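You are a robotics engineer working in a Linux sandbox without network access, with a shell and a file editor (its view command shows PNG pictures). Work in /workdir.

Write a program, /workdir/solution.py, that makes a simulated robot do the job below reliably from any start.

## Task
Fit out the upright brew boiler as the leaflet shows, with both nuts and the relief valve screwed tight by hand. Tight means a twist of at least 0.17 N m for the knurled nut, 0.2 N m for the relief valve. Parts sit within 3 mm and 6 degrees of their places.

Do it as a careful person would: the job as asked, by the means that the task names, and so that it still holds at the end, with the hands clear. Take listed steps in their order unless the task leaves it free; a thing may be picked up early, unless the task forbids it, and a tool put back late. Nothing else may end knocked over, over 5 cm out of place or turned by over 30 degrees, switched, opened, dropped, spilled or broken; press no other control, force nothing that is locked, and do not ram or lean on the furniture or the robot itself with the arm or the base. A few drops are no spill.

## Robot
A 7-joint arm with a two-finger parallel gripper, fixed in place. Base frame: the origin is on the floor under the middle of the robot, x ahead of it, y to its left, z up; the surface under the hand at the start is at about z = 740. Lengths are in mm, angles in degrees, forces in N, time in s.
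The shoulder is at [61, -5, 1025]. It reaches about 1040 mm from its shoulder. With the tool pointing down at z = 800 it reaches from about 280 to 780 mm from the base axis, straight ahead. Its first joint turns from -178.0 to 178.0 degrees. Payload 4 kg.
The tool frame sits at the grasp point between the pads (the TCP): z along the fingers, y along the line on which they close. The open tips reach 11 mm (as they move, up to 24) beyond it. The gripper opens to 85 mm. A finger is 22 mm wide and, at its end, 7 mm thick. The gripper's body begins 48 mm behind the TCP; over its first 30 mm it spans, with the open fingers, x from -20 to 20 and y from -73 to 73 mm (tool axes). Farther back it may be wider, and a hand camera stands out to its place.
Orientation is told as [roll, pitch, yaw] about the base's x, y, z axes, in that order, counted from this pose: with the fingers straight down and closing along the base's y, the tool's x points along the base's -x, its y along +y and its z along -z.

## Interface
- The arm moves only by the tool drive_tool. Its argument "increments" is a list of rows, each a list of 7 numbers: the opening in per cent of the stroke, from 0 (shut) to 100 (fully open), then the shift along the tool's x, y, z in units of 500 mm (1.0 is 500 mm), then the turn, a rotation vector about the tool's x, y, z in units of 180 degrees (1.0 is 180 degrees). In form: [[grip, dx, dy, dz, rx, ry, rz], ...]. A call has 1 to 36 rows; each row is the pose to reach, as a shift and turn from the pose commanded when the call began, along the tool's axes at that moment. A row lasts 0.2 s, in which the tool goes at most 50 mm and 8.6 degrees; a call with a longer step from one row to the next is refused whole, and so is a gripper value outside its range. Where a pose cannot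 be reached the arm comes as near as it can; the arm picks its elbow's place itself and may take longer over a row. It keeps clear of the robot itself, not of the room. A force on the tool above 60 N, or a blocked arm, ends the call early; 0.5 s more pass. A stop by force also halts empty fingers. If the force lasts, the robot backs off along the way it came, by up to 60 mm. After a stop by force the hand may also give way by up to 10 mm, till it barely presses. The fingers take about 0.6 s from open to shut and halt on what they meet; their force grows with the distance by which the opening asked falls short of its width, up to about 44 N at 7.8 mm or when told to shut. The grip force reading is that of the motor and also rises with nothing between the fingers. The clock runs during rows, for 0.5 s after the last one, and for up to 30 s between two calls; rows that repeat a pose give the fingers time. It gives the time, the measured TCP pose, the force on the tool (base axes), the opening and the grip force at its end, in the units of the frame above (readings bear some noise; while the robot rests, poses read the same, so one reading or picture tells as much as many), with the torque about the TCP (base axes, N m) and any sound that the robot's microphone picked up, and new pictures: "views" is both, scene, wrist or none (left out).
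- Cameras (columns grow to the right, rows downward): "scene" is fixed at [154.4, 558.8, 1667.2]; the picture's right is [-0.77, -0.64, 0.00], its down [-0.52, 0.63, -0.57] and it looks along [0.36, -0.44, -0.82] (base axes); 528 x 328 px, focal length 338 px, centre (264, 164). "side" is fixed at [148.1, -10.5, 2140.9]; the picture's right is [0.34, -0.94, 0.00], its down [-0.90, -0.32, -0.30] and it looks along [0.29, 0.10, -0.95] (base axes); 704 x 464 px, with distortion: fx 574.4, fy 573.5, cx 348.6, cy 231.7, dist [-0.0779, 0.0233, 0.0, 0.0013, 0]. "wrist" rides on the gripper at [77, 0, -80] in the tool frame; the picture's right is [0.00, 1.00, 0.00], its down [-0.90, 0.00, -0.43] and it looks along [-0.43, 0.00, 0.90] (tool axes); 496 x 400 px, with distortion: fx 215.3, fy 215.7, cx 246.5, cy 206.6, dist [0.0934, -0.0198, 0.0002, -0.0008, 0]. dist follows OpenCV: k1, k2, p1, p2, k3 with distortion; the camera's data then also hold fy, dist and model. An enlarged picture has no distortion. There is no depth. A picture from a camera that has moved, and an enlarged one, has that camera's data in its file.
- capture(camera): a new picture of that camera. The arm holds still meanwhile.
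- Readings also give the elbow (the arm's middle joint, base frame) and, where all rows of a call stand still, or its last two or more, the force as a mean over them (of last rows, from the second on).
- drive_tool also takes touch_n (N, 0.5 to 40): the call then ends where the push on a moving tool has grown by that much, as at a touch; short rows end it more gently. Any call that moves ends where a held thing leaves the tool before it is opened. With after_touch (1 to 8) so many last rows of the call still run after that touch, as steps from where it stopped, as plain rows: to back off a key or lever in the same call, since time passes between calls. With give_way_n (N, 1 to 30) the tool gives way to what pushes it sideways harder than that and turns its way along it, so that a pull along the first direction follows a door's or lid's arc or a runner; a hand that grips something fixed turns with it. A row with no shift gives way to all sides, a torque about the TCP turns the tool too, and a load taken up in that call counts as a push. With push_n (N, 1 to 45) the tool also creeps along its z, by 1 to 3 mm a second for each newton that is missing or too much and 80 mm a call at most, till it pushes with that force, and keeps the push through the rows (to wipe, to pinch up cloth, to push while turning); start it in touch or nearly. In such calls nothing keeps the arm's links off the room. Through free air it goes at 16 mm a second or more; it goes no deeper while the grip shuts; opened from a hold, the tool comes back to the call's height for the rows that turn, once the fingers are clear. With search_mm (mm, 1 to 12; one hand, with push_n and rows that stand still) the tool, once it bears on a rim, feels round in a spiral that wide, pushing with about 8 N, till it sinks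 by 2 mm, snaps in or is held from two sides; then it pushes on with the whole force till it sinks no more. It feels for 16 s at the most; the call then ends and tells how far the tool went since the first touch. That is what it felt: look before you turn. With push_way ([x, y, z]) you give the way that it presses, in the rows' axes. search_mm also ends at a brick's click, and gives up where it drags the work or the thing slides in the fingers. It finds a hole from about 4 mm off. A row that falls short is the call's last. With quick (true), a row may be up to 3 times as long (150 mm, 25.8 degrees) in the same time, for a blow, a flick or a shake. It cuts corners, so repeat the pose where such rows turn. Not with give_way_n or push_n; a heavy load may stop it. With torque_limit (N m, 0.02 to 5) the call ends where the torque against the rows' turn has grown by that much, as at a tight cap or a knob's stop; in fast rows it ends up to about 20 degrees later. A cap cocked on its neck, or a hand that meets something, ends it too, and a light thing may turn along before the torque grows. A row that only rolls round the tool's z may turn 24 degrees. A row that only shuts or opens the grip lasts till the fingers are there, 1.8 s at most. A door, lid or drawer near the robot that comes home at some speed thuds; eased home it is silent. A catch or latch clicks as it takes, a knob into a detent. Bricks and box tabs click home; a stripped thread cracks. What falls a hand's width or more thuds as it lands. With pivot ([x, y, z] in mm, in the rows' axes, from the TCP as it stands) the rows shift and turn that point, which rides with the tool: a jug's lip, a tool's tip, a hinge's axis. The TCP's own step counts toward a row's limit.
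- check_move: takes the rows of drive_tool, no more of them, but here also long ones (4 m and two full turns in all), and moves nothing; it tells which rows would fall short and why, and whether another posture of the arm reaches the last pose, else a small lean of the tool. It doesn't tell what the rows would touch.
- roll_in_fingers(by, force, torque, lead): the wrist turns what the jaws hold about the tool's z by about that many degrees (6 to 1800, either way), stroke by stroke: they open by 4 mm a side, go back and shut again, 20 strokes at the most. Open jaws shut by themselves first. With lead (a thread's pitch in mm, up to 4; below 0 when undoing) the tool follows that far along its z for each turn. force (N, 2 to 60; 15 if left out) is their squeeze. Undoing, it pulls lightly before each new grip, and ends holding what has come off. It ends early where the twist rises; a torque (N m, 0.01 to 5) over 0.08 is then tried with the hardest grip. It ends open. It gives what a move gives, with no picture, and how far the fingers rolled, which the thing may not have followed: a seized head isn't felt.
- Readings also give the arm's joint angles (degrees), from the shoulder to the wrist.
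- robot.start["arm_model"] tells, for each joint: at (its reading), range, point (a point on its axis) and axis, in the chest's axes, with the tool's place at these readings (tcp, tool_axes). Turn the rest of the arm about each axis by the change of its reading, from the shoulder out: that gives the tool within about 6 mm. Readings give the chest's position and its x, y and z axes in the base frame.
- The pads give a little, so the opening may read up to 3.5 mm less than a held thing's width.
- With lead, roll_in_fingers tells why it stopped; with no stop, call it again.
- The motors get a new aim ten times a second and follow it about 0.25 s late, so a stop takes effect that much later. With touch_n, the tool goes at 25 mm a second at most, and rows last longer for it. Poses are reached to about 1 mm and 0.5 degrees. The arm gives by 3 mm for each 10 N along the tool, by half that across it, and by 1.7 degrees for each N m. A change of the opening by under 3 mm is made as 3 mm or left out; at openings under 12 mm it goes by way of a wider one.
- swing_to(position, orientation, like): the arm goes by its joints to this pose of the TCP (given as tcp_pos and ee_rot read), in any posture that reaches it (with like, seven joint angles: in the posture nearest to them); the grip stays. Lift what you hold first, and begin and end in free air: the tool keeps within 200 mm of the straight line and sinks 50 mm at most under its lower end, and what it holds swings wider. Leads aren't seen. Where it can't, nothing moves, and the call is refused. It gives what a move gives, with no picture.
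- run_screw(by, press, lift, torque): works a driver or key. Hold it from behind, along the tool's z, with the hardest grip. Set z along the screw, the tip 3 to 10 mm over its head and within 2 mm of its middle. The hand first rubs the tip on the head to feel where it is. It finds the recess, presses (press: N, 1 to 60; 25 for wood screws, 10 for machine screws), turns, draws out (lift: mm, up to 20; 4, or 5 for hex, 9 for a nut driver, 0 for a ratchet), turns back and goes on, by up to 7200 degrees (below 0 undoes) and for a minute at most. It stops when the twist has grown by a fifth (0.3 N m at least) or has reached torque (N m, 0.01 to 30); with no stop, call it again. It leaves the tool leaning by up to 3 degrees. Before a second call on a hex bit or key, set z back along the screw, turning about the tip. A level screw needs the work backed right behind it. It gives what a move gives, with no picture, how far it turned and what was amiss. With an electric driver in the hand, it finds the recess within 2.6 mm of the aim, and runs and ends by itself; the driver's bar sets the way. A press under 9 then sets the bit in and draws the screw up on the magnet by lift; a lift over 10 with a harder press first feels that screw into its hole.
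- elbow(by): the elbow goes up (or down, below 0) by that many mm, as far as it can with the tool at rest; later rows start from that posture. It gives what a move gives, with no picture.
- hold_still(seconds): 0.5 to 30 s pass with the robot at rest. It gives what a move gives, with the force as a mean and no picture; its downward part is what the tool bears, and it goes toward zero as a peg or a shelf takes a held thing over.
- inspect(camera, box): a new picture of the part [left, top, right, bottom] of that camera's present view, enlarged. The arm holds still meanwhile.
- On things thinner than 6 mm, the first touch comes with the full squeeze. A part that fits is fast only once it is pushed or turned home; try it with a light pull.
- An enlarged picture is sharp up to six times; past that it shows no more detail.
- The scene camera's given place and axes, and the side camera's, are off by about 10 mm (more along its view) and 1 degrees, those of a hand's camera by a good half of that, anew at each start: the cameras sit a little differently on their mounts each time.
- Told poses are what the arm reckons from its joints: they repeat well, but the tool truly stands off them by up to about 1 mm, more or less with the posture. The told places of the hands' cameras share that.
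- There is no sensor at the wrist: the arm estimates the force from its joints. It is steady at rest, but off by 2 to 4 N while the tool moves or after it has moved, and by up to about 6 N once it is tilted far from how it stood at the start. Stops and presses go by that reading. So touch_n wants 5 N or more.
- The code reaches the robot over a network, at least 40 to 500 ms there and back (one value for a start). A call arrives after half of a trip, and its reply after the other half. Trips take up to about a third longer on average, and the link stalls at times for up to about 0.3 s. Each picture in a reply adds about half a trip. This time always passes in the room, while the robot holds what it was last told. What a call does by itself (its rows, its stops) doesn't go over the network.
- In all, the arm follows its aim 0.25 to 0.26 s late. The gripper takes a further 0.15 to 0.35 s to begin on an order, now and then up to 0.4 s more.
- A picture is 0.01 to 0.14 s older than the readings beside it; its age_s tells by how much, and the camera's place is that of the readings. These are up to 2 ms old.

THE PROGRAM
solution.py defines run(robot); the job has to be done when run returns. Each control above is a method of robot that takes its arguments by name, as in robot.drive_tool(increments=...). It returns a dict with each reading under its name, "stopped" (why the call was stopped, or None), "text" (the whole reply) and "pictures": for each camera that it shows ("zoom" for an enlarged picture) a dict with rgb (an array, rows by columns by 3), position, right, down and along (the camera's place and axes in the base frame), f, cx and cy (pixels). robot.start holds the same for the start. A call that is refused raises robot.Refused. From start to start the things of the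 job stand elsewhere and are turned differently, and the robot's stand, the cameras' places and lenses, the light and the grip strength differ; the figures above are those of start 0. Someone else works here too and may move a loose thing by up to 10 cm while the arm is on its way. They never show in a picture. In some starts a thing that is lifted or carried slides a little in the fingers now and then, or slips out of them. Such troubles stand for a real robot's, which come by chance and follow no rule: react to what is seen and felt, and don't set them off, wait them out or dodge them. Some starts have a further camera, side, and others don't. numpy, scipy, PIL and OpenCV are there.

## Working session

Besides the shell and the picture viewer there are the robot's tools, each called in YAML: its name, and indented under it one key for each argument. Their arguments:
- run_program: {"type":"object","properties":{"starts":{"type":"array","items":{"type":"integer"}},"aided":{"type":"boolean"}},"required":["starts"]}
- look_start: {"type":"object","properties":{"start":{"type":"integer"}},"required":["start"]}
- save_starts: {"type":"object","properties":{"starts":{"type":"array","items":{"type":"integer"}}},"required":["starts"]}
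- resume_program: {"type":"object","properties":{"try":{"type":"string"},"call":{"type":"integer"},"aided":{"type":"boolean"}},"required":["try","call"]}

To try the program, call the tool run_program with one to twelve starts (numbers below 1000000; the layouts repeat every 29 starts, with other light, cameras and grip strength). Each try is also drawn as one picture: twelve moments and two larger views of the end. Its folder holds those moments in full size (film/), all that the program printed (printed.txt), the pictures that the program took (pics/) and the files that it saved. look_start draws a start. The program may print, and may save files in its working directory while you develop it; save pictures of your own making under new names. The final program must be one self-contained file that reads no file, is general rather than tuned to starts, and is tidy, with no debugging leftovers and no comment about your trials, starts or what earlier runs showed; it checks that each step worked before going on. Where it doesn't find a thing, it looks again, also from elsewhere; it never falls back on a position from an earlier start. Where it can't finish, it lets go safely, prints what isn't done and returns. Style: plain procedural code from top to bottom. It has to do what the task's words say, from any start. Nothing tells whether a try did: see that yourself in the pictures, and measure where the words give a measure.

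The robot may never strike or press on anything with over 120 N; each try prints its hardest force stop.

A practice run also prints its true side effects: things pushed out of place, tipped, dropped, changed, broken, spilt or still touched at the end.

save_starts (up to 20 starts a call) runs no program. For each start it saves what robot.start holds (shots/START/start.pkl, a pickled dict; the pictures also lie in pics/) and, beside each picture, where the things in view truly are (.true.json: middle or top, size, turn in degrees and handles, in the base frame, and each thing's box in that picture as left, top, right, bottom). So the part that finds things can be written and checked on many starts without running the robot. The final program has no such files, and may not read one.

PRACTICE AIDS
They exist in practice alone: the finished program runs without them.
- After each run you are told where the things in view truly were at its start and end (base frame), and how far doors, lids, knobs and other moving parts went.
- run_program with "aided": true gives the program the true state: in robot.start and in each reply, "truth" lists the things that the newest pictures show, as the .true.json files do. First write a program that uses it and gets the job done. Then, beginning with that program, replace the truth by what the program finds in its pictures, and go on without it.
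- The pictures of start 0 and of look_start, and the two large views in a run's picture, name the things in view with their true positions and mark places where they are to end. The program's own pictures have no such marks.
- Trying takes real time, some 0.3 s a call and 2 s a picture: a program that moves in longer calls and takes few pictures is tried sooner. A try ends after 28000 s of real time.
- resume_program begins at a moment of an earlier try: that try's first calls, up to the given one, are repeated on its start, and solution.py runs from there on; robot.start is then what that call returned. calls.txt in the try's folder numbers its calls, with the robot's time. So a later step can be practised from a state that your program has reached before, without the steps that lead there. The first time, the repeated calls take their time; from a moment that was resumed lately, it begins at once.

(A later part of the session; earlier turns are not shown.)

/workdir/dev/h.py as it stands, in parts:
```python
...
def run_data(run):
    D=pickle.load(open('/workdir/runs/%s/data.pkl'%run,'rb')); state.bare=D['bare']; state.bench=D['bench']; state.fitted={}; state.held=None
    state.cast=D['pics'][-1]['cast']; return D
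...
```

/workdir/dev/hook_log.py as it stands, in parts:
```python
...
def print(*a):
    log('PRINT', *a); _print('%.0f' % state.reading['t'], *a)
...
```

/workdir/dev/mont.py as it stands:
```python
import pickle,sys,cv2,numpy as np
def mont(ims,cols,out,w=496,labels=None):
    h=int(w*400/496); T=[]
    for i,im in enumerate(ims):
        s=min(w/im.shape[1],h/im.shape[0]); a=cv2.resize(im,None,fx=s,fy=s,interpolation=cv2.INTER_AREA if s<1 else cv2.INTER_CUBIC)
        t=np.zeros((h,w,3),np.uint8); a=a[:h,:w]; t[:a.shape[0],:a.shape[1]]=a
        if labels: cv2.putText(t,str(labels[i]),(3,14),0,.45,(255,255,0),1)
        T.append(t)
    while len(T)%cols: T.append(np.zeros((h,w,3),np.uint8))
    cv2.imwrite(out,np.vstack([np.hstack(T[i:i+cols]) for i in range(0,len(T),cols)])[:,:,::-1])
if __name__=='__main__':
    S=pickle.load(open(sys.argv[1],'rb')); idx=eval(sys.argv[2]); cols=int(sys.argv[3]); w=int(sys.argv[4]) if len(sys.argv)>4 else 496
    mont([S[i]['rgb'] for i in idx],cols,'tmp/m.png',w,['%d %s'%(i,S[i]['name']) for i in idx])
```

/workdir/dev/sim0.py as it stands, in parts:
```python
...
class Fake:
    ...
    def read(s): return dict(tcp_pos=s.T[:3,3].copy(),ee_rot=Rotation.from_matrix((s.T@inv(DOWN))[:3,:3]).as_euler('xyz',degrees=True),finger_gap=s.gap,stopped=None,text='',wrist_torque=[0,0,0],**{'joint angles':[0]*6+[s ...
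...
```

```bash
cd /workdir && cat dev/hook_log.py dev/build.sh dev/h.py dev/lg.sh dev/tl.sh
```

```text
# ======== dev hook
import pickle, traceback, time as _time
np.set_printoptions(precision=1, suppress=True, linewidth=200)
GUARD = 1300; LOG = open('log.txt', 'w'); PICS = []; EVENTS = []; DEPTH = [0]; TRUTH = {}; CALLS = [0]
def log(*a):
    LOG.write('%6.1f #%d ' % (state.reading['t'] if hasattr(state, 'reading') else 0, CALLS[0]) + '  ' * DEPTH[0] + ' '.join(str(x) for x in a) + '\n'); LOG.flush()
def _sh(pose, model=None):
    if pose is None: return 'None'
    return '%s yaw %.1f tilt %.1f' % (place(pose, model.middle if model else (0, 0, 0)), yaw_of(pose), tilt_of(pose))
def _nm(model):
    return next((n for n, m in [*PARTS.items(), ('boiler', BOILER)] if m is model), '?')
def _truth(name):
    return [(t['centre'], t.get('yaw'), t.get('tilt')) for t in TRUTH.get('last', []) if name.split()[-1] in t['name']]
class _Robot:
    def __init__(s, r): s.r = r; s.start = r.start; s.Refused = r.Refused
    def __getattr__(s, k):
        f = getattr(s.r, k)
        def call(**kw):
            r = f(**kw); CALLS[0] += 1
            if r.get('t', 0) > GUARD or CALLS[0] > 1500: raise KeyboardInterrupt('time guard')
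            if r.get('truth'): TRUTH['last'] = r['truth']
            if k == 'drive_tool':
                lim = {a: b for a, b in kw.items() if a != 'increments'}
                log('. drive n=%d g=%.1f' % (len(kw['increments']), kw['increments'][-1][0] * .85), lim or '', '->', r['tcp_pos'], r['ee_rot'], 'gap', r['finger_gap'], 'F', r['force'], 'T', r['wrist_torque'], 'q', np.round(r['joint angles']).astype(int), r['stopped'] or '', [l for l in r['text'].split('\n') if 'ound' in l or 'reach' in l] or '')
            elif k != 'inspect': log('. ' + k, kw, r.get('joint angles'), r.get('stopped'), r.get('text', '')[-300:].replace('\n', '|') if k in ('roll_in_fingers',) else '')
            return r
        return call
def _wrap(fname, before=None, after=None):
    f = globals()[fname]
    def g(*a, **k):
        if before is not None: log('>', fname, before(*a, **k))
        DEPTH[0] += 1; t0 = _time.process_time()
        try: r = f(*a, **k)
        finally: DEPTH[0] -= 1
        if after: log('<', fname, after(r, *a, **k), 'cpu %.1f' % (_time.process_time() - t0))
        return r
    globals()[fname] = g
_snap = snap
def snap(box):
    p = _snap(box)
    p.id = len(PICS)
    PICS.append(dict(jpg=cv2.imencode('.jpg', p.rgb.astype(np.uint8), [1, 97])[1], f=p.f, centre=p.centre, size=p.size, tool=p.tool.copy(), gap=p.gap, id=p.id,
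                     held=state.held and (_nm(state.held[0]), state.held[1]), truth=TRUTH.get('last'), camera=state.camera, cast=state.cast,
                     things={n: (next((i for i, k in enumerate(BOARD_KINDS) if k[0] is m), None) if n.startswith('board') else m.bodies[0].outline if n.startswith('bin') else None, w) for n, (m, w) in state.things.items()}))
    log('snap', p.id)
    return p
_first = lambda *a, **k: a[0] if a and isinstance(a[0], str) else ''
for _n in 'install take put_in tighten check recover park pick'.split():
    if _n in globals(): _wrap(_n, _first)
_wrap('survey', _first, lambda r, *a: '\n' + ''.join('        %s %s\n' % (n, _sh(w, m)) for n, (m, w) in state.things.items()) + ' cam %s %s' % ((inv(CAMERA) @ state.camera)[:3, 3], turn_of(inv(CAMERA) @ state.camera).round(2).tolist()))
_wrap('locate', None, lambda r, m, *a: '%s %s sure %.2f truth %s' % (_nm(m), _sh(r[0], m), r[1], _truth(_nm(m))))
_wrap('track_boiler', None, lambda r, *a: '%s %s truth %s' % (r, _sh(state.things['boiler'][1]), _truth('boiler')))
_wrap('plan_grasp', None, lambda r, n: '%s parking %s slant %.0f goal %s' % (n, r[1], tilt_of(r[0].goal @ DOWN), r[0].goal[:3, 3]))
_fit = fit
def fit(model, pose, pictures, spread, *a, **k):
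    r = _fit(model, pose, pictures, spread, *a, **k)
    if len(pictures) <= 2 and traceback.extract_stack()[-2].name not in ('<genexpr>', 'refine'):
        d = inv(pose) @ r[0]; log('fit', _nm(model), _sh(r[0], model), 'moved', d[:3, 3], turn_of(d), 'support %.2f' % r[1])
    return r
_wrap('refine', None, None)
_lah = look_at_held
def look_at_held(*a):
    g = state.held[1]; _lah(*a); d = state.held[1] @ inv(g); m = state.held[0]
    log('held moved', place(state.held[1], m.anchor) - place(g, m.anchor), turn_of(d), 'world', _sh(tool() @ state.held[1], m), 'truth', _truth(_nm(m)))
_print = print
def print(*a):
    log('PRINT', *a); _print('%.0f' % state.reading['t'], *a)
_run = run
def run(robot):
    try: _run(_Robot(robot))
    except BaseException: log(traceback.format_exc()); _print(traceback.format_exc()[-900:])
    finally:
        log('END cpu %.0f' % _time.process_time())
        pickle.dump(dict(pics=PICS, bare=getattr(state, 'bare', None), bench=getattr(state, 'bench', None)), open('data.pkl', 'wb'))
#!/bin/bash
# build.sh [out] [hook]
cd /workdir; out=${1:-solution.py}; cat src/*.py $2 > $out
import glob,pickle,sys,time
sys.path.insert(0,'/workdir/dev')
from mont import mont
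for _f in sorted(glob.glob('/workdir/src/*.py')): exec(compile(open(_f).read(),_f,'exec'))
np.set_printoptions(precision=2,suppress=True,linewidth=170)
def revive(p):
    if hasattr(p,'jpg'): p.rgb=cv2.imdecode(p.jpg,1)
    rgb=p.rgb=p.rgb.astype(np.float32); smooth=np.log(cv2.GaussianBlur(rgb,(0,0),0.8)+8)
    p.logs=cv2.GaussianBlur(np.log(rgb+25),(0,0),0.8); p.tint=smooth[...,:2]-smooth[...,1:]
    if not hasattr(p,'hand'): p.hand=[(fingers(p.gap),p.tool)]
    return p
def load(s,run='008'):
    D=pickle.load(open('/workdir/runs/%s_start%d/data.pkl'%(run,s),'rb'))
    for k,v in D.items():
        if k=='truth': continue
        for p in (v if isinstance(v,list) else [v]): revive(p)
    state.camera=CAMERA.copy(); state.things={}; state.fitted={}; balance_colours(D['sweep'])
    for k,v in D.items():
        if k=='truth': continue
        for p in (v if isinstance(v,list) else [v]): sort_colours(p)
    return D
def tpose(t): return frame((t['centre'][0],t['centre'][1],TABLE),(0,0,t['yaw']))
def overlay(p,things,scale=2,gain=1.,crop=None):
    im=cv2.resize(np.clip(p.rgb*gain,0,255).astype(np.uint8),None,fx=scale,fy=scale,interpolation=cv2.INTER_CUBIC); eye=eye_of(p); U=[]
    for model,pose in things:
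        sight=place(inv(pose),eye[:3,3])-model.edges[:,:3]
        one,other=(sight*model.edges[:,6:9]).sum(1)>0,(sight*model.edges[:,9:12]).sum(1)>0
        e=model.edges[(one!=other)|(one&(model.edges[:,12]>0))]; P=place(pose,e[:,:3]); P=P[~hidden(things,P,eye[:3,3])]
        for u in (pixels(p,P)+.5)*scale-.5:
            if abs(u).max()<5000: cv2.circle(im,(int(round(u[0])),int(round(u[1]))),1 if scale>1 else 0,(255,0,255),-1); U.append(u)
    if crop and U:
        U=np.array(U); a=np.maximum(U.min(0)-crop,0).astype(int); b=(U.max(0)+crop).astype(int); c=im[a[1]:b[1],a[0]:b[0]]
        if c.size: im=c
    return im
def show(pose,model=None):
    c=place(pose,model.middle if model else (0,0,0)); return '%s yaw %.1f tilt %.1f'%(np.round(c,1),yaw_of(pose),tilt_of(pose))
def delta():
    d=inv(CAMERA)@state.camera; return np.r_[d[:3,3],turn_of(d)]
def things_of(d):
    th={}
    for n,(x,w) in d['things'].items():
        th[n]=(PARTS[n] if n in PARTS else BOILER if n=='boiler' else LEAFLET if n=='leaflet' else BOARD_KINDS[x][0] if n.startswith('board') else shape([prism(x,0,65)],50)),w
    return th
def run_data(run):
    D=pickle.load(open('/workdir/runs/%s/data.pkl'%run,'rb')); state.bare=D['bare']; state.bench=D['bench']; state.fitted={}; state.held=None
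    state.cast=D['pics'][-1]['cast']; return D
def pic(D,i,setup=True):
    d=D['pics'][i]; p=SimpleNamespace(**d); p.hand=[(fingers(p.gap),p.tool)]+([(PARTS[d['held'][0]],p.tool@d['held'][1])] if d['held'] else [])
    if setup: state.camera=d['camera']; state.things=things_of(d)
    return sort_colours(revive(p))
def masks_img(p):
    im=np.zeros(p.rgb.shape,np.uint8)
    for c,v in dict(red=(255,0,0),copper=(200,100,40),brass=(230,220,60),green=(0,140,0),bench=(60,110,110),blue=(0,0,255),pale=(200,200,200)).items(): im[p.masks[c]]=v
    return im
def save(ims,name='tmp/m.png',cols=3,h=420):
    ims=[cv2.resize(i,(int(i.shape[1]*h/i.shape[0]),h),interpolation=cv2.INTER_AREA) for i in ims]; w=max(i.shape[1] for i in ims)
    ims=[np.pad(i,((0,2),(0,w-i.shape[1]+2),(0,0))) for i in ims]; ims+=[ims[0]*0]*(-len(ims)%cols)
    cv2.imwrite(name,np.vstack([np.hstack(ims[k:k+cols]) for k in range(0,len(ims),cols)])[...,::-1])
#!/bin/bash
# lg.sh run from-pattern [n]: compact log
sed -n "/$2/,\$p" runs/$1/log.txt | sed -E 's/\. drive //; s/the torque grew.*/TQ/; s/stopped in //; s/the force on the tool changed.*/TOUCH/; s/ T \[[^]]*\]//; s/ q \[[^]]*\]//' | head -${3:-60} | cut -c1-${4:-210}
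#!/bin/bash
# tighten log
grep -E "> tighten|torque_limit|fit (first|relief|second)|PRINT" $1/log.txt | sed -E 's/\. drive //; s/the torque grew.*/TQ/; s/stopped in //' | cut -c1-200
```

```bash
cd /workdir && cat dev/v1.py dev/v2.py dev/sim0.py; ls runs/011_start1; ls shots | tr '\n' ' '
```

```text
exec(open('/workdir/dev/h.py').read())
# v1.py run name ids...
D=run_data(sys.argv[1]); name=sys.argv[2]; ps=[pic(D,int(i)) for i in sys.argv[3:]]
m,g=state.things[name]; explain(ps,surroundings(name))
pose,sure=locate(m,[place(g,m.anchor)],ps,surroundings(name),g); print(show(g,m),show(pose,m),sure,[(t['centre'],t['yaw'],t['tilt']) for t in ps[-1].truth or [] if name.split()[-1] in t['name']])
save([x for p in ps for x in (overlay(p,[(m,g)],1,1.5),overlay(p,[(m,pose)],1,1.5),masks_img(p))])
exec(open('/workdir/dev/h.py').read())
# held pictures: run:id ...
ims=[]
for a in sys.argv[1:]:
    r,i=a.split(':'); D=run_data(r); p=pic(D,int(i)); d=D['pics'][int(i)]; m=PARTS[d['held'][0]]
    ims+=[overlay(p,[(m,p.tool@d['held'][1])],1,1.6),masks_img(p)]
save(ims,cols=4,h=330)
# planner-only dry run on the saved layouts, with a kinematic stand-in for the robot
exec(open('/workdir/dev/h.py').read())
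import json,traceback
class Fake:
    Refused=type('Refused',(Exception,),{})
    def __init__(s): s.T=frame((450,100,1080),(0,0,-90))@DOWN; s.t=0; s.gap=85.; s.q7=posture(s.T).roll
    def read(s): return dict(tcp_pos=s.T[:3,3].copy(),ee_rot=Rotation.from_matrix((s.T@inv(DOWN))[:3,:3]).as_euler('xyz',degrees=True),finger_gap=s.gap,stopped=None,text='',wrist_torque=[0,0,0],**{'joint angles':[0]*6+[s.q7]})
    def drive_tool(s,increments,**k):
        T0=s.T; last=T0
        for r in increments:
            T=T0@frame(np.array(r[1:4])*500,np.array(r[4:])*180); d=inv(last)@T; w=turn_of(d)
            assert norm(d[:3,3])<=50 and (norm(w)<=8.6 or (norm(w[:2])<.01 and abs(w[2])<=24)),(d[:3,3],w)
            a=posture(T); s.q7+=wrap(a.roll-s.q7); assert abs(s.q7)<176 and 255<a.reach<728,(s.q7,a.reach); last=T; s.t+=.2
        s.T=up(6)@last if k.get('touch_n')==5 else last; s.t+=.7; s.gap=max(increments[-1][0]*.85,s.width); r=s.read()
        if k.get('touch_n')==5: r['stopped']='asked'
        return r
def layout(s):
    T={}
    for f in glob.glob('/workdir/shots/%d/pics/*.true.json'%s):
        d=json.load(open(f))
        if isinstance(d,dict): d=d.get('things') or d.get('truth') or list(d.values())[0]
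        for t in d: T[(t['name'],tuple(t['centre']))]=t
    return list(T.values())
snap=snap_at=lambda *a:None; sort_colours=lambda p:p; explain=lambda *a:None; look_at_held=lambda:None; track_boiler=lambda *a:True
locate=lambda m,sp,p,th,g:(g,1); fit=lambda m,p,*a,**k:(p,1)
_pick=pick
def pick(name,plan):
    R.width=plan.hold.width-.5; _pick(name,plan)
    g=inv(state.held[1]); L.append('%s(a%.0f s%.0f)'%(name.split()[-1][:4],tilt_of(g@DOWN),tilt_of(plan.goal@DOWN)))
def scene(s,rng):
    L=layout(s); g=lambda n:[t for t in L if n in t['name']]; th={}
    b=g('boiler')[0]; th['boiler']=BOILER,tpose(b)
    if rng.random()<FLIP: th['boiler']=BOILER,tpose(b)@spin(rng.uniform(0,360))
    th['leaflet']=LEAFLET,frame((b['centre'][0]+233,b['centre'][1]+rng.uniform(-80,80),TABLE),(0,0,-88))@frame((0,-96,0))@LEAFLET_SLOPE
    if distance([th['leaflet']],np.linspace(np.r_[g('element')[0]['centre'][:2],740],np.r_[g('element')[0]['centre'][:2],840],9))<50: del th['leaflet']
    p,k=g('probe')[0],g('gasket')[0]
    th['board 1']=BOARD_KINDS[0][0],tpose(p)@frame((50,-45,0)); th['board 2']=BOARD_KINDS[1][0],tpose(k)@frame((45,-45,0))
    th['gasket']=GASKET,tpose(k)@up(16); th['thermostat probe']=PROBE,tpose(p)@up(12.4); th['copper washer']=WASHER,tpose(g('washer')[0])@up(16)
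    for n,t in [('heating element',g('element')[0]),('relief valve',g('valve')[0]),('first nut',g('nut')[0]),('second nut',g('nut')[1])]:
        m=PARTS[n]; mid=np.array([0,0,50.5]) if m is ELEMENT else m.middle; opts=[]
        for a in rng.permutation(72)*5 if t['tilt'] else [t['yaw']]:
            P=frame(t['centre'],(0,0,a))@lean(t['tilt'])@spin(rng.choice([66,114]) if m is ELEMENT and t['tilt'] else 0)@frame(-mid)
            opts.append((min(-1.5,distance(list(th.values()),place(P,m.corners))),P))
        th[n]=m,max(opts,key=lambda o:o[0])[1]
    return th
seed=int(sys.argv[2]) if len(sys.argv)>2 else 0; FLIP=.0 if seed==0 else 1
for s in eval(sys.argv[1]):
    rng=np.random.default_rng(s+100*seed); R=Fake(); R.width=0; L=[]; t0=time.time()
    vars(state).update(robot=R,reading=R.read(),camera=CAMERA,opening=85.,held=None,width=0,things=scene(s,rng),fitted={})
    b=state.things['boiler'][1]; state.bare=(GROUND[...,0]>b[0,3]-280)&(GROUND[...,0]<b[0,3]+135)&(abs(GROUND[...,1]-b[1,3]-60)<540)
    for n,z in (('boiler',(180,150)),('board 1',(175,195)),('board 2',(175,195))): state.bare&=~within(state.things[n][1],z)
    try:
        keep=dict(state.things); state.things={}; state.cast=0
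        for rows in ((490, 600, 0), (640, 430, 70), (400, 680, -60))[:1+2*(seed==7)]: sweep(*rows)
        state.things={'boiler':keep['boiler']}; calibrate([]); state.things=keep
        for name in STEPS:
            take(name); put_in(name); draw_back(30)
            if STEPS[name].thread:
                run_,tilt=strokes(name); L.append('[%d/%d]'%(7.83*(len(run_)-1),tilt)); travel(within_reach(run_[0]@up(-25))); settle(run_[0]); turn_hand(-7.83*(len(run_)-1),tilt); draw_back(30)
            check(name)
    except (Trouble,AssertionError) as e: L.append('FAIL %s %r @%s'%(name,e,[f.name for f in traceback.extract_tb(e.__traceback__)][1:]))
    pickle.dump((state.things,state.bare,R.T),open('tmp/fail%d.pkl'%s,'wb'))
    print(s,'%.0fs cpu %.0f'%(R.t,time.time()-t0),' '.join(L),flush=True)
calls.txt
data.pkl
film
film.png
log.txt
pics
printed.txt
solution.py
0 1 10 11 12 13 14 15 16 17 18 19 2 3 4 5 6 7 8 9 
```

View /workdir/start0/pics/000_scene.png

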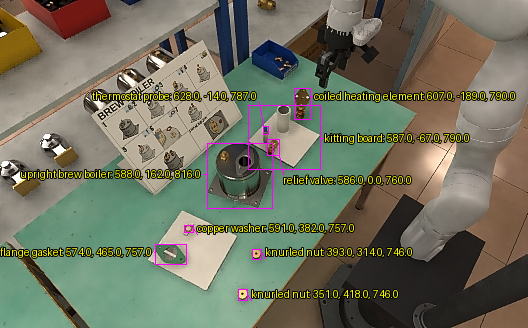

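```bash
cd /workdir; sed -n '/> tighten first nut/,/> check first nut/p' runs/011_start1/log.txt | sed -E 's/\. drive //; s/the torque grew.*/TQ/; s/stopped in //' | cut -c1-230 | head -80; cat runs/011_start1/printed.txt
```

```text
 159.3 #98   > tighten first nut
 159.3 #99     n=27 g=32.0  -> [620.8, 191.0, 928.6] [0.2, -0.1, -20.8] gap 32.0 F [-1.6, 0.0, 1.2] T [-0.04, -0.26, 0.0] q [  3  48 -35  62  26  76 125]  
 165.5 #100     n=3 g=32.0  -> [620.5, 192.0, 904.1] [-0.1, 0.0, -20.9] gap 32.0 F [-1.6, 0.9, 2.9] T [-0.12, -0.22, 0.1] q [  4  50 -34  64  26  74 124]  
 166.7 #101     n=1 g=0.0  -> [620.4, 191.5, 904.3] [-0.2, 0.0, -20.9] gap 24.8 F [-2.9, -0.1, 3.2] T [-0.22, -0.28, 0.11] q [  4  50 -34  64  26  74 124]  
 167.8 #102     n=12 g=0.0 {'torque_limit': 0.25} -> [620.7, 190.9, 903.6] [-0.1, 0.1, 57.8] gap 24.8 F [-2.8, -5.8, 1.8] T [0.19, -0.43, 0.02] q [  47   59   71   67  -54   87 -109]  
 172.7 #103     n=1 g=33.0  -> [620.7, 191.3, 903.7] [-0.1, 0.1, 57.6] gap 33.2 F [-2.3, -0.8, 1.0] T [0.1, -0.44, 0.08] q [  47   59   71   67  -54   87 -109]  
 174.7 #104     n=12 g=33.0  -> [621.2, 192.0, 904.9] [0.2, -0.1, -19.8] gap 33.2 F [-0.6, -0.7, -0.7] T [0.16, -0.03, 0.02] q [ -6  60 -66  64  53  84 111]  
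 179.5 #105     n=2 g=33.0  -> [620.5, 191.4, 903.1] [-0.3, 0.3, -20.9] gap 33.2 F [-0.8, -1.2, 0.2] T [0.23, -0.1, 0.09] q [ -6  60 -65  63  52  85 110]  
 180.4 #106     n=2 g=33.0  -> [620.2, 191.4, 904.1] [0.2, 0.0, -20.9] gap 33.2 F [-1.8, -1.8, -0.2] T [0.32, -0.27, 0.06] q [ -6  60 -66  64  52  84 110]  
 181.4 #107     n=1 g=0.0  -> [620.3, 191.5, 904.1] [0.2, 0.0, -20.9] gap 24.8 F [-1.3, -1.6, -0.1] T [0.33, -0.21, 0.06] q [ -6  60 -66  64  52  84 110]  
 182.6 #108     n=12 g=0.0 {'torque_limit': 0.25} -> [620.5, 190.9, 903.4] [0.0, 0.2, 58.2] gap 24.8 F [-3.2, -2.9, 0.8] T [0.16, -0.44, -0.02] q [  46   56   64   67  -49   84 -111]  
 187.2 #109     n=1 g=33.0  -> [620.8, 191.6, 903.4] [-0.1, -0.1, 58.2] gap 33.2 F [-4.0, 0.1, 0.8] T [0.0, -0.53, 0.02] q [  46   56   64   67  -49   83 -111]  
 188.3 #110     n=12 g=33.0  -> [620.8, 191.5, 903.8] [-0.2, -0.1, -20.5] gap 33.2 F [-1.1, -0.8, 1.5] T [0.06, -0.17, 0.06] q [ -5  59 -62  64  50  83 112]  
 193.2 #111     n=1 g=0.0  -> [620.7, 191.3, 903.9] [0.1, -0.3, -20.6] gap 24.0 F [-1.2, -0.8, 1.8] T [0.11, -0.22, 0.09] q [ -6  58 -62  64  50  82 112]  
 194.5 #112     n=12 g=0.0 {'torque_limit': 0.25} -> [621.0, 191.4, 903.1] [0.0, 0.1, 58.4] gap 24.0 F [-1.1, -1.5, 0.4] T [0.08, -0.18, 0.02] q [  46   56   64   67  -49   83 -111]  
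 199.2 #113     n=1 g=33.0  -> [621.0, 191.4, 903.2] [0.0, 0.1, 58.5] gap 32.8 F [-1.4, -0.3, 0.3] T [0.0, -0.17, 0.04] q [  45   56   64   67  -49   83 -111]  
 200.4 #114     n=12 g=33.0  -> [620.8, 191.4, 904.7] [0.1, -0.4, -20.2] gap 32.8 F [-1.0, -2.1, 1.2] T [0.29, -0.21, 0.09] q [ -6  58 -62  64  50  82 112]  
 205.1 #115     n=2 g=33.0  -> [620.9, 191.3, 903.1] [-0.1, 0.3, -21.4] gap 32.8 F [-1.6, -0.4, 1.5] T [0.09, -0.33, 0.06] q [ -5  59 -62  63  49  83 111]  
 206.1 #116     n=2 g=33.0  -> [620.7, 191.2, 904.7] [0.3, 0.0, -20.5] gap 32.8 F [-1.4, 0.4, 0.6] T [-0.02, -0.21, 0.11] q [ -6  58 -62  64  49  82 112]  
 207.0 #117     n=2 g=33.0  -> [620.8, 191.4, 903.5] [-0.4, -0.2, -21.0] gap 32.8 F [-1.3, -0.8, 0.7] T [0.2, -0.22, 0.14] q [ -5  58 -61  64  49  83 111]  
 208.0 #118     n=1 g=0.0  -> [620.8, 191.5, 903.6] [-0.3, -0.2, -21.0] gap 24.8 F [-1.3, -0.6, 0.9] T [0.23, -0.25, 0.14] q [ -5  58 -61  64  49  83 111]  
 209.3 #119     n=12 g=0.0 {'torque_limit': 0.25} -> [621.0, 191.5, 902.7] [-0.1, 0.0, 58.2] gap 24.8 F [-2.6, -2.0, 1.8] T [0.1, -0.47, 0.0] q [  46   56   65   67  -49   84 -111]  
 214.0 #120     n=1 g=33.0  -> [621.1, 191.6, 902.7] [0.1, 0.4, 58.2] gap 33.5 F [-2.3, -0.8, 1.4] T [0.11, -0.42, -0.02] q [  46   57   65   66  -49   84 -111]  
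 215.2 #121     n=12 g=33.0  -> [621.1, 191.5, 903.6] [0.0, -0.2, -20.6] gap 33.5 F [0.4, 0.7, 0.7] T [-0.05, -0.05, 0.0] q [ -5  58 -62  64  50  82 112]  
 219.9 #122     n=1 g=0.0  -> [621.0, 191.5, 903.2] [-0.1, -0.2, -20.6] gap 24.8 F [0.5, 0.7, 0.4] T [-0.02, -0.03, 0.03] q [ -5  58 -62  64  50  82 112]  
 221.1 #123     n=12 g=0.0 {'torque_limit': 0.25} -> [621.1, 191.7, 902.1] [0.0, 0.0, 58.4] gap 24.8 F [-1.6, -2.7, 0.0] T [0.37, -0.24, -0.04] q [  45   56   64   67  -49   83 -111]  
 227.8 #124     n=1 g=33.0  -> [621.1, 191.8, 902.3] [-0.4, 0.1, 58.4] gap 33.2 F [-2.0, -1.5, 0.0] T [0.32, -0.28, -0.04] q [  46   56   64   67  -49   83 -111]  
 228.8 #125     n=12 g=33.0  -> [621.3, 191.3, 903.7] [-0.3, -0.3, -20.6] gap 33.2 F [-0.3, -1.4, -0.2] T [0.25, -0.08, 0.05] q [ -5  58 -62  64  50  83 112]  
 233.5 #126     n=1 g=0.0  -> [620.4, 191.7, 903.3] [-0.4, -0.3, -20.6] gap 24.4 F [-2.0, -1.3, 1.2] T [0.12, -0.06, 0.12] q [ -5  58 -62  64  50  83 112]  
 234.7 #127     n=12 g=0.0 {'torque_limit': 0.25} -> [620.8, 191.1, 902.7] [-0.1, 0.3, 58.6] gap 24.4 F [-1.3, -3.5, 0.1] T [0.13, -0.24, 0.08] q [  46   56   64   67  -48   83 -111]  
 239.4 #128     n=1 g=33.0  -> [620.6, 191.5, 902.8] [-0.1, 0.3, 58.7] gap 33.2 F [-2.5, -2.2, 0.4] T [0.39, -0.39, 0.07] q [  46   56   64   67  -48   83 -111]  
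 240.5 #129     n=12 g=33.0  -> [620.9, 191.2, 903.2] [-0.1, -0.1, -20.8] gap 33.2 F [-2.0, 1.3, 0.1] T [-0.23, -0.31, -0.05] q [ -5  59 -62  64  50  83 111]  
 245.4 #130     n=1 g=0.0  -> [621.0, 191.3, 902.9] [-0.1, -0.1, -20.9] gap 24.8 F [-1.9, 1.7, 0.1] T [-0.21, -0.33, -0.03] q [ -5  59 -62  64  50  82 111]  
 246.6 #131     n=12 g=0.0 {'torque_limit': 0.25} -> [621.0, 191.5, 902.2] [0.0, 0.1, 58.3] gap 24.8 F [1.3, -2.5, 0.2] T [0.18, 0.0, 0.02] q [  46   56   64   67  -49   83 -111]  
 254.8 #132     n=1 g=33.0  -> [621.1, 191.5, 902.3] [0.0, 0.1, 58.4] gap 33.5 F [0.9, -1.2, 0.2] T [0.14, -0.01, 0.05] q [  46   56   64   67  -49   83 -111]  
 255.9 #133     n=12 g=33.0  -> [620.6, 191.7, 903.9] [-0.2, -0.3, -20.3] gap 33.5 F [-1.5, -0.9, -0.9] T [0.21, -0.23, 0.08] q [ -5  59 -62  64  50  83 112]  
 260.7 #134     n=1 g=0.0  -> [620.6, 191.7, 903.6] [-0.3, -0.3, -20.4] gap 24.4 F [-1.4, -0.8, -0.9] T [0.23, -0.22, 0.08] q [ -5  59 -62  64  50  83 112]  
 261.8 #135     n=12 g=0.0 {'torque_limit': 0.25} -> [620.4, 191.8, 902.8] [0.1, 0.0, 138.9] gap 24.4 F [-2.3, -1.3, 1.4] T [0.2, -0.28, -0.44] q [ 32  47  28  66 -21  72 -46] row 10: TQ
 265.6 #136     n=1 g=33.0  -> [621.4, 190.8, 902.9] [0.1, 0.0, 139.4] gap 33.2 F [-1.7, -1.1, 0.5] T [0.14, -0.26, 0.04] q [ 32  47  28  66 -21  72 -46]  
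 266.7 #137     n=9 g=33.0  -> [621.0, 190.7, 903.2] [0.0, -0.1, -19.7] gap 33.2 F [0.1, -2.0, 0.6] T [0.27, -0.02, -0.06] q [ -5  58 -60  64  48  81 114]  
 270.3 #138     n=2 g=33.0  -> [621.1, 192.2, 904.1] [0.0, -0.1, -21.2] gap 33.2 F [-0.1, -2.6, 0.1] T [0.41, -0.03, -0.04] q [ -5  58 -60  64  47  81 112]  
 271.3 #139     n=2 g=33.0  -> [620.1, 191.8, 904.0] [0.0, -0.1, -20.7] gap 33.2 F [0.5, -1.3, -0.9] T [0.21, 0.1, -0.01] q [ -5  58 -60  64  47  81 113]  
 272.2 #140     n=1 g=0.0  -> [620.1, 191.9, 904.1] [0.0, -0.1, -20.6] gap 24.8 F [-0.1, -2.3, 0.3] T [0.42, 0.07, -0.01] q [ -5  57 -60  64  47  81 112]  
 273.4 #141     n=20 g=0.0 {'torque_limit': 0.25} -> [620.0, 191.9, 904.1] [0.2, 0.3, -21.2] gap 24.8 F [1.2, -0.2, 0.2] T [0.11, 0.11, -0.09] q [ -5  58 -59  64  47  81 112] row 2: TQ
 274.3 #142     n=10 g=0.0 {'torque_limit': 0.6} -> [620.1, 192.1, 904.0] [0.1, 0.2, -35.5] gap 24.8 F [-0.3, -2.4, -0.2] T [0.54, -0.07, 0.2] q [ -4  56 -56  64  44  80  99]  
 277.2 #143     n=1 g=33.0  -> [620.1, 192.0, 904.0] [0.1, 0.2, -36.1] gap 33.5 F [-0.1, -3.1, -0.1] T [0.49, -0.04, 0.03] q [ -4  56 -56  64  44  80  99]  
 278.2 #144   n=3 g=33.0  -> [619.9, 192.0, 934.3] [0.1, 0.3, -36.0] gap 33.5 F [0.5, -1.2, 0.2] T [0.2, -0.08, 0.05] q [ -4  54 -57  61  43  84 100]  
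 279.3 #144   > check first nut
500 Trouble with the relief valve: the relief valve cannot be grasped as it lies.
```

```bash
cd /workdir && python3 -c "
exec(open('dev/h.py').read())
D=run_data('011_start1')
for t in D['pics'][-1]['truth']: print(t)
"; head -c 1500 runs/011_start1/calls.txt
```

```text
{'name': 'upright brew boiler', 'centre': [601.0, 154.0, 816.0], 'size': [170.0, 140.0, 153.0], 'yaw': -60.0, 'tilt': 0, 'foot_top_z': [740.0, 893.0]}
{'name': 'flange gasket', 'centre': [589.0, 172.0, 867.0], 'size': [54.0, 97.0, 3.0], 'yaw': -60.0, 'tilt': 0, 'foot_top_z': [866.0, 869.0]}
{'name': 'coiled heating element', 'centre': [589.0, 172.0, 833.0], 'size': [54.0, 97.0, 101.0], 'yaw': -60.0, 'tilt': 0, 'foot_top_z': [783.0, 884.0]}
{'name': 'thermostat probe', 'centre': [589.0, 172.0, 869.0], 'size': [16.0, 14.0, 70.0], 'yaw': 120.0, 'tilt': 0, 'foot_top_z': [834.0, 904.0]}
{'name': 'copper washer', 'centre': [622.0, 118.0, 869.0], 'size': [24.0, 24.0, 2.0], 'yaw': -62.0, 'tilt': 0, 'foot_top_z': [868.0, 870.0]}
{'name': 'knurled nut', 'centre': [621.0, 191.0, 884.0], 'size': [25.0, 25.0, 12.0], 'yaw': 32.0, 'tilt': 0, 'foot_top_z': [878.0, 890.0]}
{'name': 'knurled nut', 'centre': [559.0, 154.0, 884.0], 'size': [25.0, 25.0, 12.0], 'yaw': -93.0, 'tilt': 0, 'foot_top_z': [878.0, 890.0]}
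{'name': 'relief valve', 'centre': [622.0, 118.0, 895.0], 'size': [29.0, 25.0, 50.0], 'yaw': 60.0, 'tilt': 0, 'foot_top_z': [870.0, 920.0]}
{'name': 'leaflet', 'centre': [838.0, 290.0, 873.0], 'size': [420.0, 193.0, 265.0], 'yaw': -86.0, 'tilt': 0, 'foot_top_z': [740.0, 1005.0]}
{'name': 'kitting board', 'centre': [604.0, -113.0, 790.0], 'size': [170.0, 190.0, 100.0], 'yaw': -79.0, 'tilt': 0, 'foot_top_z': [740.0, 840.0]}
{'name': 'kitting board', 'centre': [591.0, 400.0, 748.0], 'size': [170.0, 190.0, 16.0], 'yaw': -84.0, 'tilt': 0, 'foot_top_z': [740.0, 756.0]}
1 6.5 s swing_to
2 7.2 s drive_tool
3 10.0 s drive_tool
4 10.1 s inspect
5 11.9 s drive_tool
6 11.9 s inspect
7 13.9 s drive_tool
8 14.0 s inspect
9 15.9 s drive_tool
10 16.0 s inspect
11 18.4 s drive_tool
12 18.5 s inspect
13 24.3 s drive_tool
14 24.3 s inspect
15 26.4 s drive_tool
16 26.4 s inspect
17 28.4 s drive_tool
18 28.4 s inspect
19 30.4 s drive_tool
20 30.4 s inspect
21 32.6 s drive_tool
22 32.6 s inspect
23 41.7 s drive_tool
24 42.0 s inspect
25 44.8 s drive_tool
26 44.8 s inspect
27 47.6 s drive_tool
28 47.7 s inspect
29 50.7 s drive_tool
30 50.8 s inspect
31 52.0 s drive_tool
32 52.0 s inspect
33 72.2 s drive_tool
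34 72.2 s inspect
35 73.8 s drive_tool
36 73.9 s inspect
37 75.3 s drive_tool
38 76.5 s drive_tool
39 77.7 s drive_tool
40 79.2 s drive_tool
41 80.6 s drive_tool
42 82.0 s drive_tool
43 85.8 s drive_tool
44 85.8 s inspect
45 86.0 s inspect
46 87.5 s drive_tool
47 88.4 s drive_tool
48 92.0 s drive_tool
49 93.1 s drive_tool
50 94.3 s drive_tool
51 95.9 s drive_tool
52 96.0 s inspect
53 97.4 s drive_tool
54 97.4 s inspect
55 100.1 s drive_tool
56 100.2 s inspect
57 101.8 s drive_tool
58 101.9 s inspect
59 103.8 s drive_tool
60 105.0 s drive_tool
61 106.3 s drive_tool
62 107.3 s drive_tool
63 108.9 s drive_tool
64 110.5 s drive_tool
65 111.7 s drive_tool
66 116.2 s drive_tool
67 116.2 s inspect
68 116.4 s inspect
69 118.7 s drive_tool
70 119.7 s drive_tool
71 127.4 s drive_tool
72 128.2 s drive_tool
73 129.3 s drive_tool
74 130.3 s drive_tool
75 131.9 s dri
```

```bash
cd /workdir && for r in 011_start1 011_start5 011_start3; do echo == $r; sed -n '/> tighten relief/,/> check relief/p' runs/$r/log.txt | sed -E 's/\. drive //; s/the torque grew.*/TQ/; s/stopped in //; s/ F \[[^]]*\]//' | cut -c1-200 | tail -13; done; sed -n '/> tighten relief/,/> check relief/p' runs/011_start5/log.txt | grep -c torque_limit
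```

```text
== 011_start1
 708.6 #381     n=2 g=32.0  -> [621.6, 119.0, 923.0] [-0.2, 0.2, -27.7] gap 32.5 T [0.19, -0.52, -0.01] q [-15  58 -69  67  52  86 108]  
 709.5 #382     n=1 g=0.0  -> [621.5, 118.5, 923.1] [-0.2, 0.2, -27.8] gap 22.8 T [0.09, -0.51, 0.0] q [-15  58 -69  67  52  86 108]  
 710.7 #383     n=12 g=0.0 {'torque_limit': 0.25} -> [622.1, 118.6, 922.7] [-0.2, 0.0, -145.9] gap 22.8 T [-0.06, -0.22, -0.24] q [17 42 11 69 -8 70 28] row 6: TQ
 713.6 #384     n=1 g=32.0  -> [622.2, 118.7, 922.5] [-0.2, 0.0, -145.4] gap 31.6 T [-0.05, -0.21, -0.01] q [17 42 11 69 -8 70 28]  
 714.8 #385     n=6 g=32.0  -> [622.9, 117.8, 923.8] [0.2, -0.1, -26.7] gap 32.0 T [-0.12, 0.02, 0.02] q [-16  61 -74  67  57  88 107]  
 716.8 #386     n=2 g=32.0  -> [620.7, 119.8, 922.2] [-0.3, 0.2, -27.8] gap 32.0 T [0.02, 0.01, 0.03] q [-16  61 -74  67  57  88 106]  
 717.8 #387     n=2 g=32.0  -> [622.1, 118.2, 923.0] [0.2, 0.0, -27.8] gap 32.0 T [0.04, -0.13, 0.12] q [-16  60 -74  67  57  88 106]  
 718.8 #388     n=1 g=0.0  -> [621.8, 118.1, 923.1] [0.2, 0.0, -27.9] gap 22.8 T [0.38, -0.25, 0.17] q [-16  60 -74  67  57  88 106]  
 719.9 #389     n=20 g=0.0 {'torque_limit': 0.28} -> [621.4, 118.2, 923.1] [0.2, 0.0, -31.5] gap 22.8 T [-0.25, -0.09, -0.18] q [-16  60 -73  67  56  88 103] row 3: TQ
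 721.0 #390     n=10 g=0.0 {'torque_limit': 0.6} -> [621.8, 118.0, 923.1] [0.0, 0.1, -45.2] gap 22.0 T [0.16, -0.22, 0.45] q [-16  59 -70  67  54  86  90]  
 723.9 #391     n=1 g=32.0  -> [621.8, 118.0, 923.1] [0.0, 0.1, -45.7] gap 32.5 T [0.1, -0.18, 0.12] q [-16  59 -70  67  54  86  90]  
 725.1 #392   n=2 g=32.0  -> [621.2, 117.8, 953.1] [0.1, 0.1, -45.7] gap 32.5 T [-0.3, -0.14, 0.11] q [-15  57 -72  64  53  90  91]  
 726.1 #392   > check relief valve
== 011_start5
 690.0 #349     n=2 g=32.0  -> [713.3, 167.9, 923.3] [-0.1, 0.4, -25.3] gap 32.1 T [0.07, -0.09, 0.0] q [  5  64 -46  31  40  93 128]  
 691.0 #350     n=1 g=0.0  -> [713.5, 168.2, 922.8] [-0.1, 0.4, -25.3] gap 22.8 T [0.1, -0.04, 0.04] q [  5  64 -46  31  40  93 128]  
 692.2 #351     n=12 g=0.0 {'torque_limit': 0.25} -> [712.4, 168.9, 922.7] [0.0, 0.5, -39.1] gap 22.8 T [-0.14, 0.11, 0.01] q [  6  63 -38  31  33  92 116] row 2: TQ
 693.3 #352     n=1 g=32.0  -> [712.4, 168.9, 922.7] [0.0, 0.5, -39.1] gap 32.1 T [-0.12, 0.02, 0.07] q [  6  63 -38  31  33  92 116]  
 694.5 #353     n=1 g=32.0  -> [712.8, 168.4, 922.2] [0.1, 0.5, -25.0] gap 32.1 T [0.14, -0.21, 0.12] q [  5  64 -46  31  40  93 129]  
 695.4 #354     n=2 g=32.0  -> [711.9, 168.6, 923.6] [0.1, 0.0, -25.1] gap 32.1 T [-0.04, -0.27, 0.05] q [  4  64 -46  33  40  92 128]  
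 696.4 #355     n=2 g=32.0  -> [712.9, 168.4, 923.4] [0.1, 0.0, -25.1] gap 32.1 T [-0.04, -0.06, 0.18] q [  4  64 -46  32  40  92 128]  
 697.4 #356     n=1 g=0.0  -> [713.2, 168.6, 923.4] [-0.1, -0.1, -25.2] gap 22.8 T [-0.22, -0.1, 0.06] q [  5  64 -46  32  40  93 128]  
 698.8 #357     n=20 g=0.0 {'torque_limit': 0.28} -> [712.6, 169.3, 923.0] [-0.1, -0.3, -65.7] gap 22.4 T [-0.07, 0.09, -0.03] q [  6  63 -39  32  35  92  89] row 16: TQ
 703.3 #358     n=10 g=0.0 {'torque_limit': 0.6} -> [712.9, 168.0, 923.1] [-0.2, -0.5, -80.6] gap 22.8 T [-0.15, -0.06, 0.23] q [  6  63 -37  31  33  92  75]  
 707.1 #359     n=1 g=32.0  -> [712.9, 169.0, 923.2] [-0.2, -0.5, -80.6] gap 32.1 T [-0.15, -0.13, 0.05] q [  6  63 -37  31  33  92  75]  
 708.3 #360   n=2 g=32.0  -> [711.9, 168.8, 953.6] [-0.1, -0.5, -80.7] gap 32.1 T [-0.05, 0.11, 0.03] q [  8  62 -36  26  32  96  76]  
 709.6 #360   > check relief valve
== 011_start3
 641.1 #347     n=2 g=32.0  -> [576.3, 215.6, 922.8] [-0.2, -0.1, -17.0] gap 32.0 T [-0.1, -0.04, -0.21] q [ -6  56 -68  71  51  84 107]  
 642.1 #348     n=2 g=32.0  -> [575.5, 214.5, 923.4] [0.2, 0.3, -17.0] gap 32.0 T [-0.3, 0.17, -0.28] q [ -6  56 -69  71  51  84 107]  
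 643.0 #349     n=1 g=0.0  -> [575.7, 214.8, 923.5] [0.3, 0.2, -17.0] gap 22.8 T [-0.17, 0.1, -0.28] q [ -6  56 -69  71  51  84 107]  
 644.2 #350     n=12 g=0.0 {'torque_limit': 0.25} -> [575.8, 215.0, 923.4] [0.1, 0.4, -36.6] gap 22.8 T [-0.32, -0.03, 0.17] q [ -3  51 -55  71  40  78  94] row 2: TQ
 645.3 #351     n=1 g=32.0  -> [575.8, 214.9, 923.3] [0.3, 0.9, -36.5] gap 31.6 T [-0.35, 0.13, 0.17] q [ -3  51 -56  71  40  78  94]  
 646.5 #352     n=1 g=32.0  -> [576.2, 215.1, 923.9] [0.5, 0.6, -16.6] gap 31.6 T [-0.27, 0.08, -0.02] q [ -7  57 -69  71  51  84 108]  
 647.4 #353     n=2 g=32.0  -> [575.8, 215.3, 922.5] [0.0, 0.3, -17.2] gap 31.6 T [-0.28, 0.22, -0.01] q [ -6  57 -68  71  51  84 107]  
 648.3 #354     n=1 g=0.0  -> [575.7, 215.0, 922.6] [0.1, 0.2, -17.2] gap 22.8 T [-0.14, 0.12, -0.01] q [ -6  57 -68  71  51  84 107]  
 649.5 #355     n=20 g=0.0 {'torque_limit': 0.28} -> [575.6, 215.3, 922.6] [0.0, 0.1, -34.1] gap 22.8 T [-0.12, 0.05, -0.09] q [ -5  55 -65  71  48  82  92] row 7: TQ
 651.9 #356     n=10 g=0.0 {'torque_limit': 0.6} -> [575.8, 215.3, 922.5] [0.0, 0.2, -48.1] gap 22.4 T [-0.29, 0.08, 0.21] q [ -5  53 -62  71  46  80  79]  
 654.9 #357     n=1 g=32.0  -> [575.9, 215.3, 922.6] [-0.1, 0.2, -48.6] gap 32.4 T [-0.28, 0.11, -0.13] q [ -5  53 -61  71  45  80  79]  
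 656.0 #358   n=2 g=32.0  -> [575.3, 215.9, 953.0] [0.0, 0.2, -48.6] gap 32.4 T [0.14, 0.25, -0.16] q [ -4  51 -62  68  44  84  80]  
 657.0 #358   > check relief valve
10
```

```bash
cd /workdir && grep -n "roll_in" -r runs/*/calls.txt | head; for r in 003_start0 004_start0 006_start0 007_start0; do echo == $r; grep -n -i -A3 "roll" runs/$r/printed.txt | cut -c1-400 | head -20; done
```

```text
runs/006_start0/calls.txt:80:80 168.4 s roll_in_fingers
runs/006_start0/calls.txt:82:82 228.2 s roll_in_fingers
runs/006_start0/calls.txt:84:84 289.2 s roll_in_fingers
runs/006_start0/calls.txt:86:86 302.0 s roll_in_fingers
runs/007_start0/calls.txt:80:80 168.4 s roll_in_fingers
runs/007_start0/calls.txt:82:82 228.2 s roll_in_fingers
runs/007_start0/calls.txt:84:84 289.2 s roll_in_fingers
runs/007_start0/calls.txt:86:86 302.0 s roll_in_fingers
== 003_start0
== 004_start0
== 006_start0
== 007_start0
```

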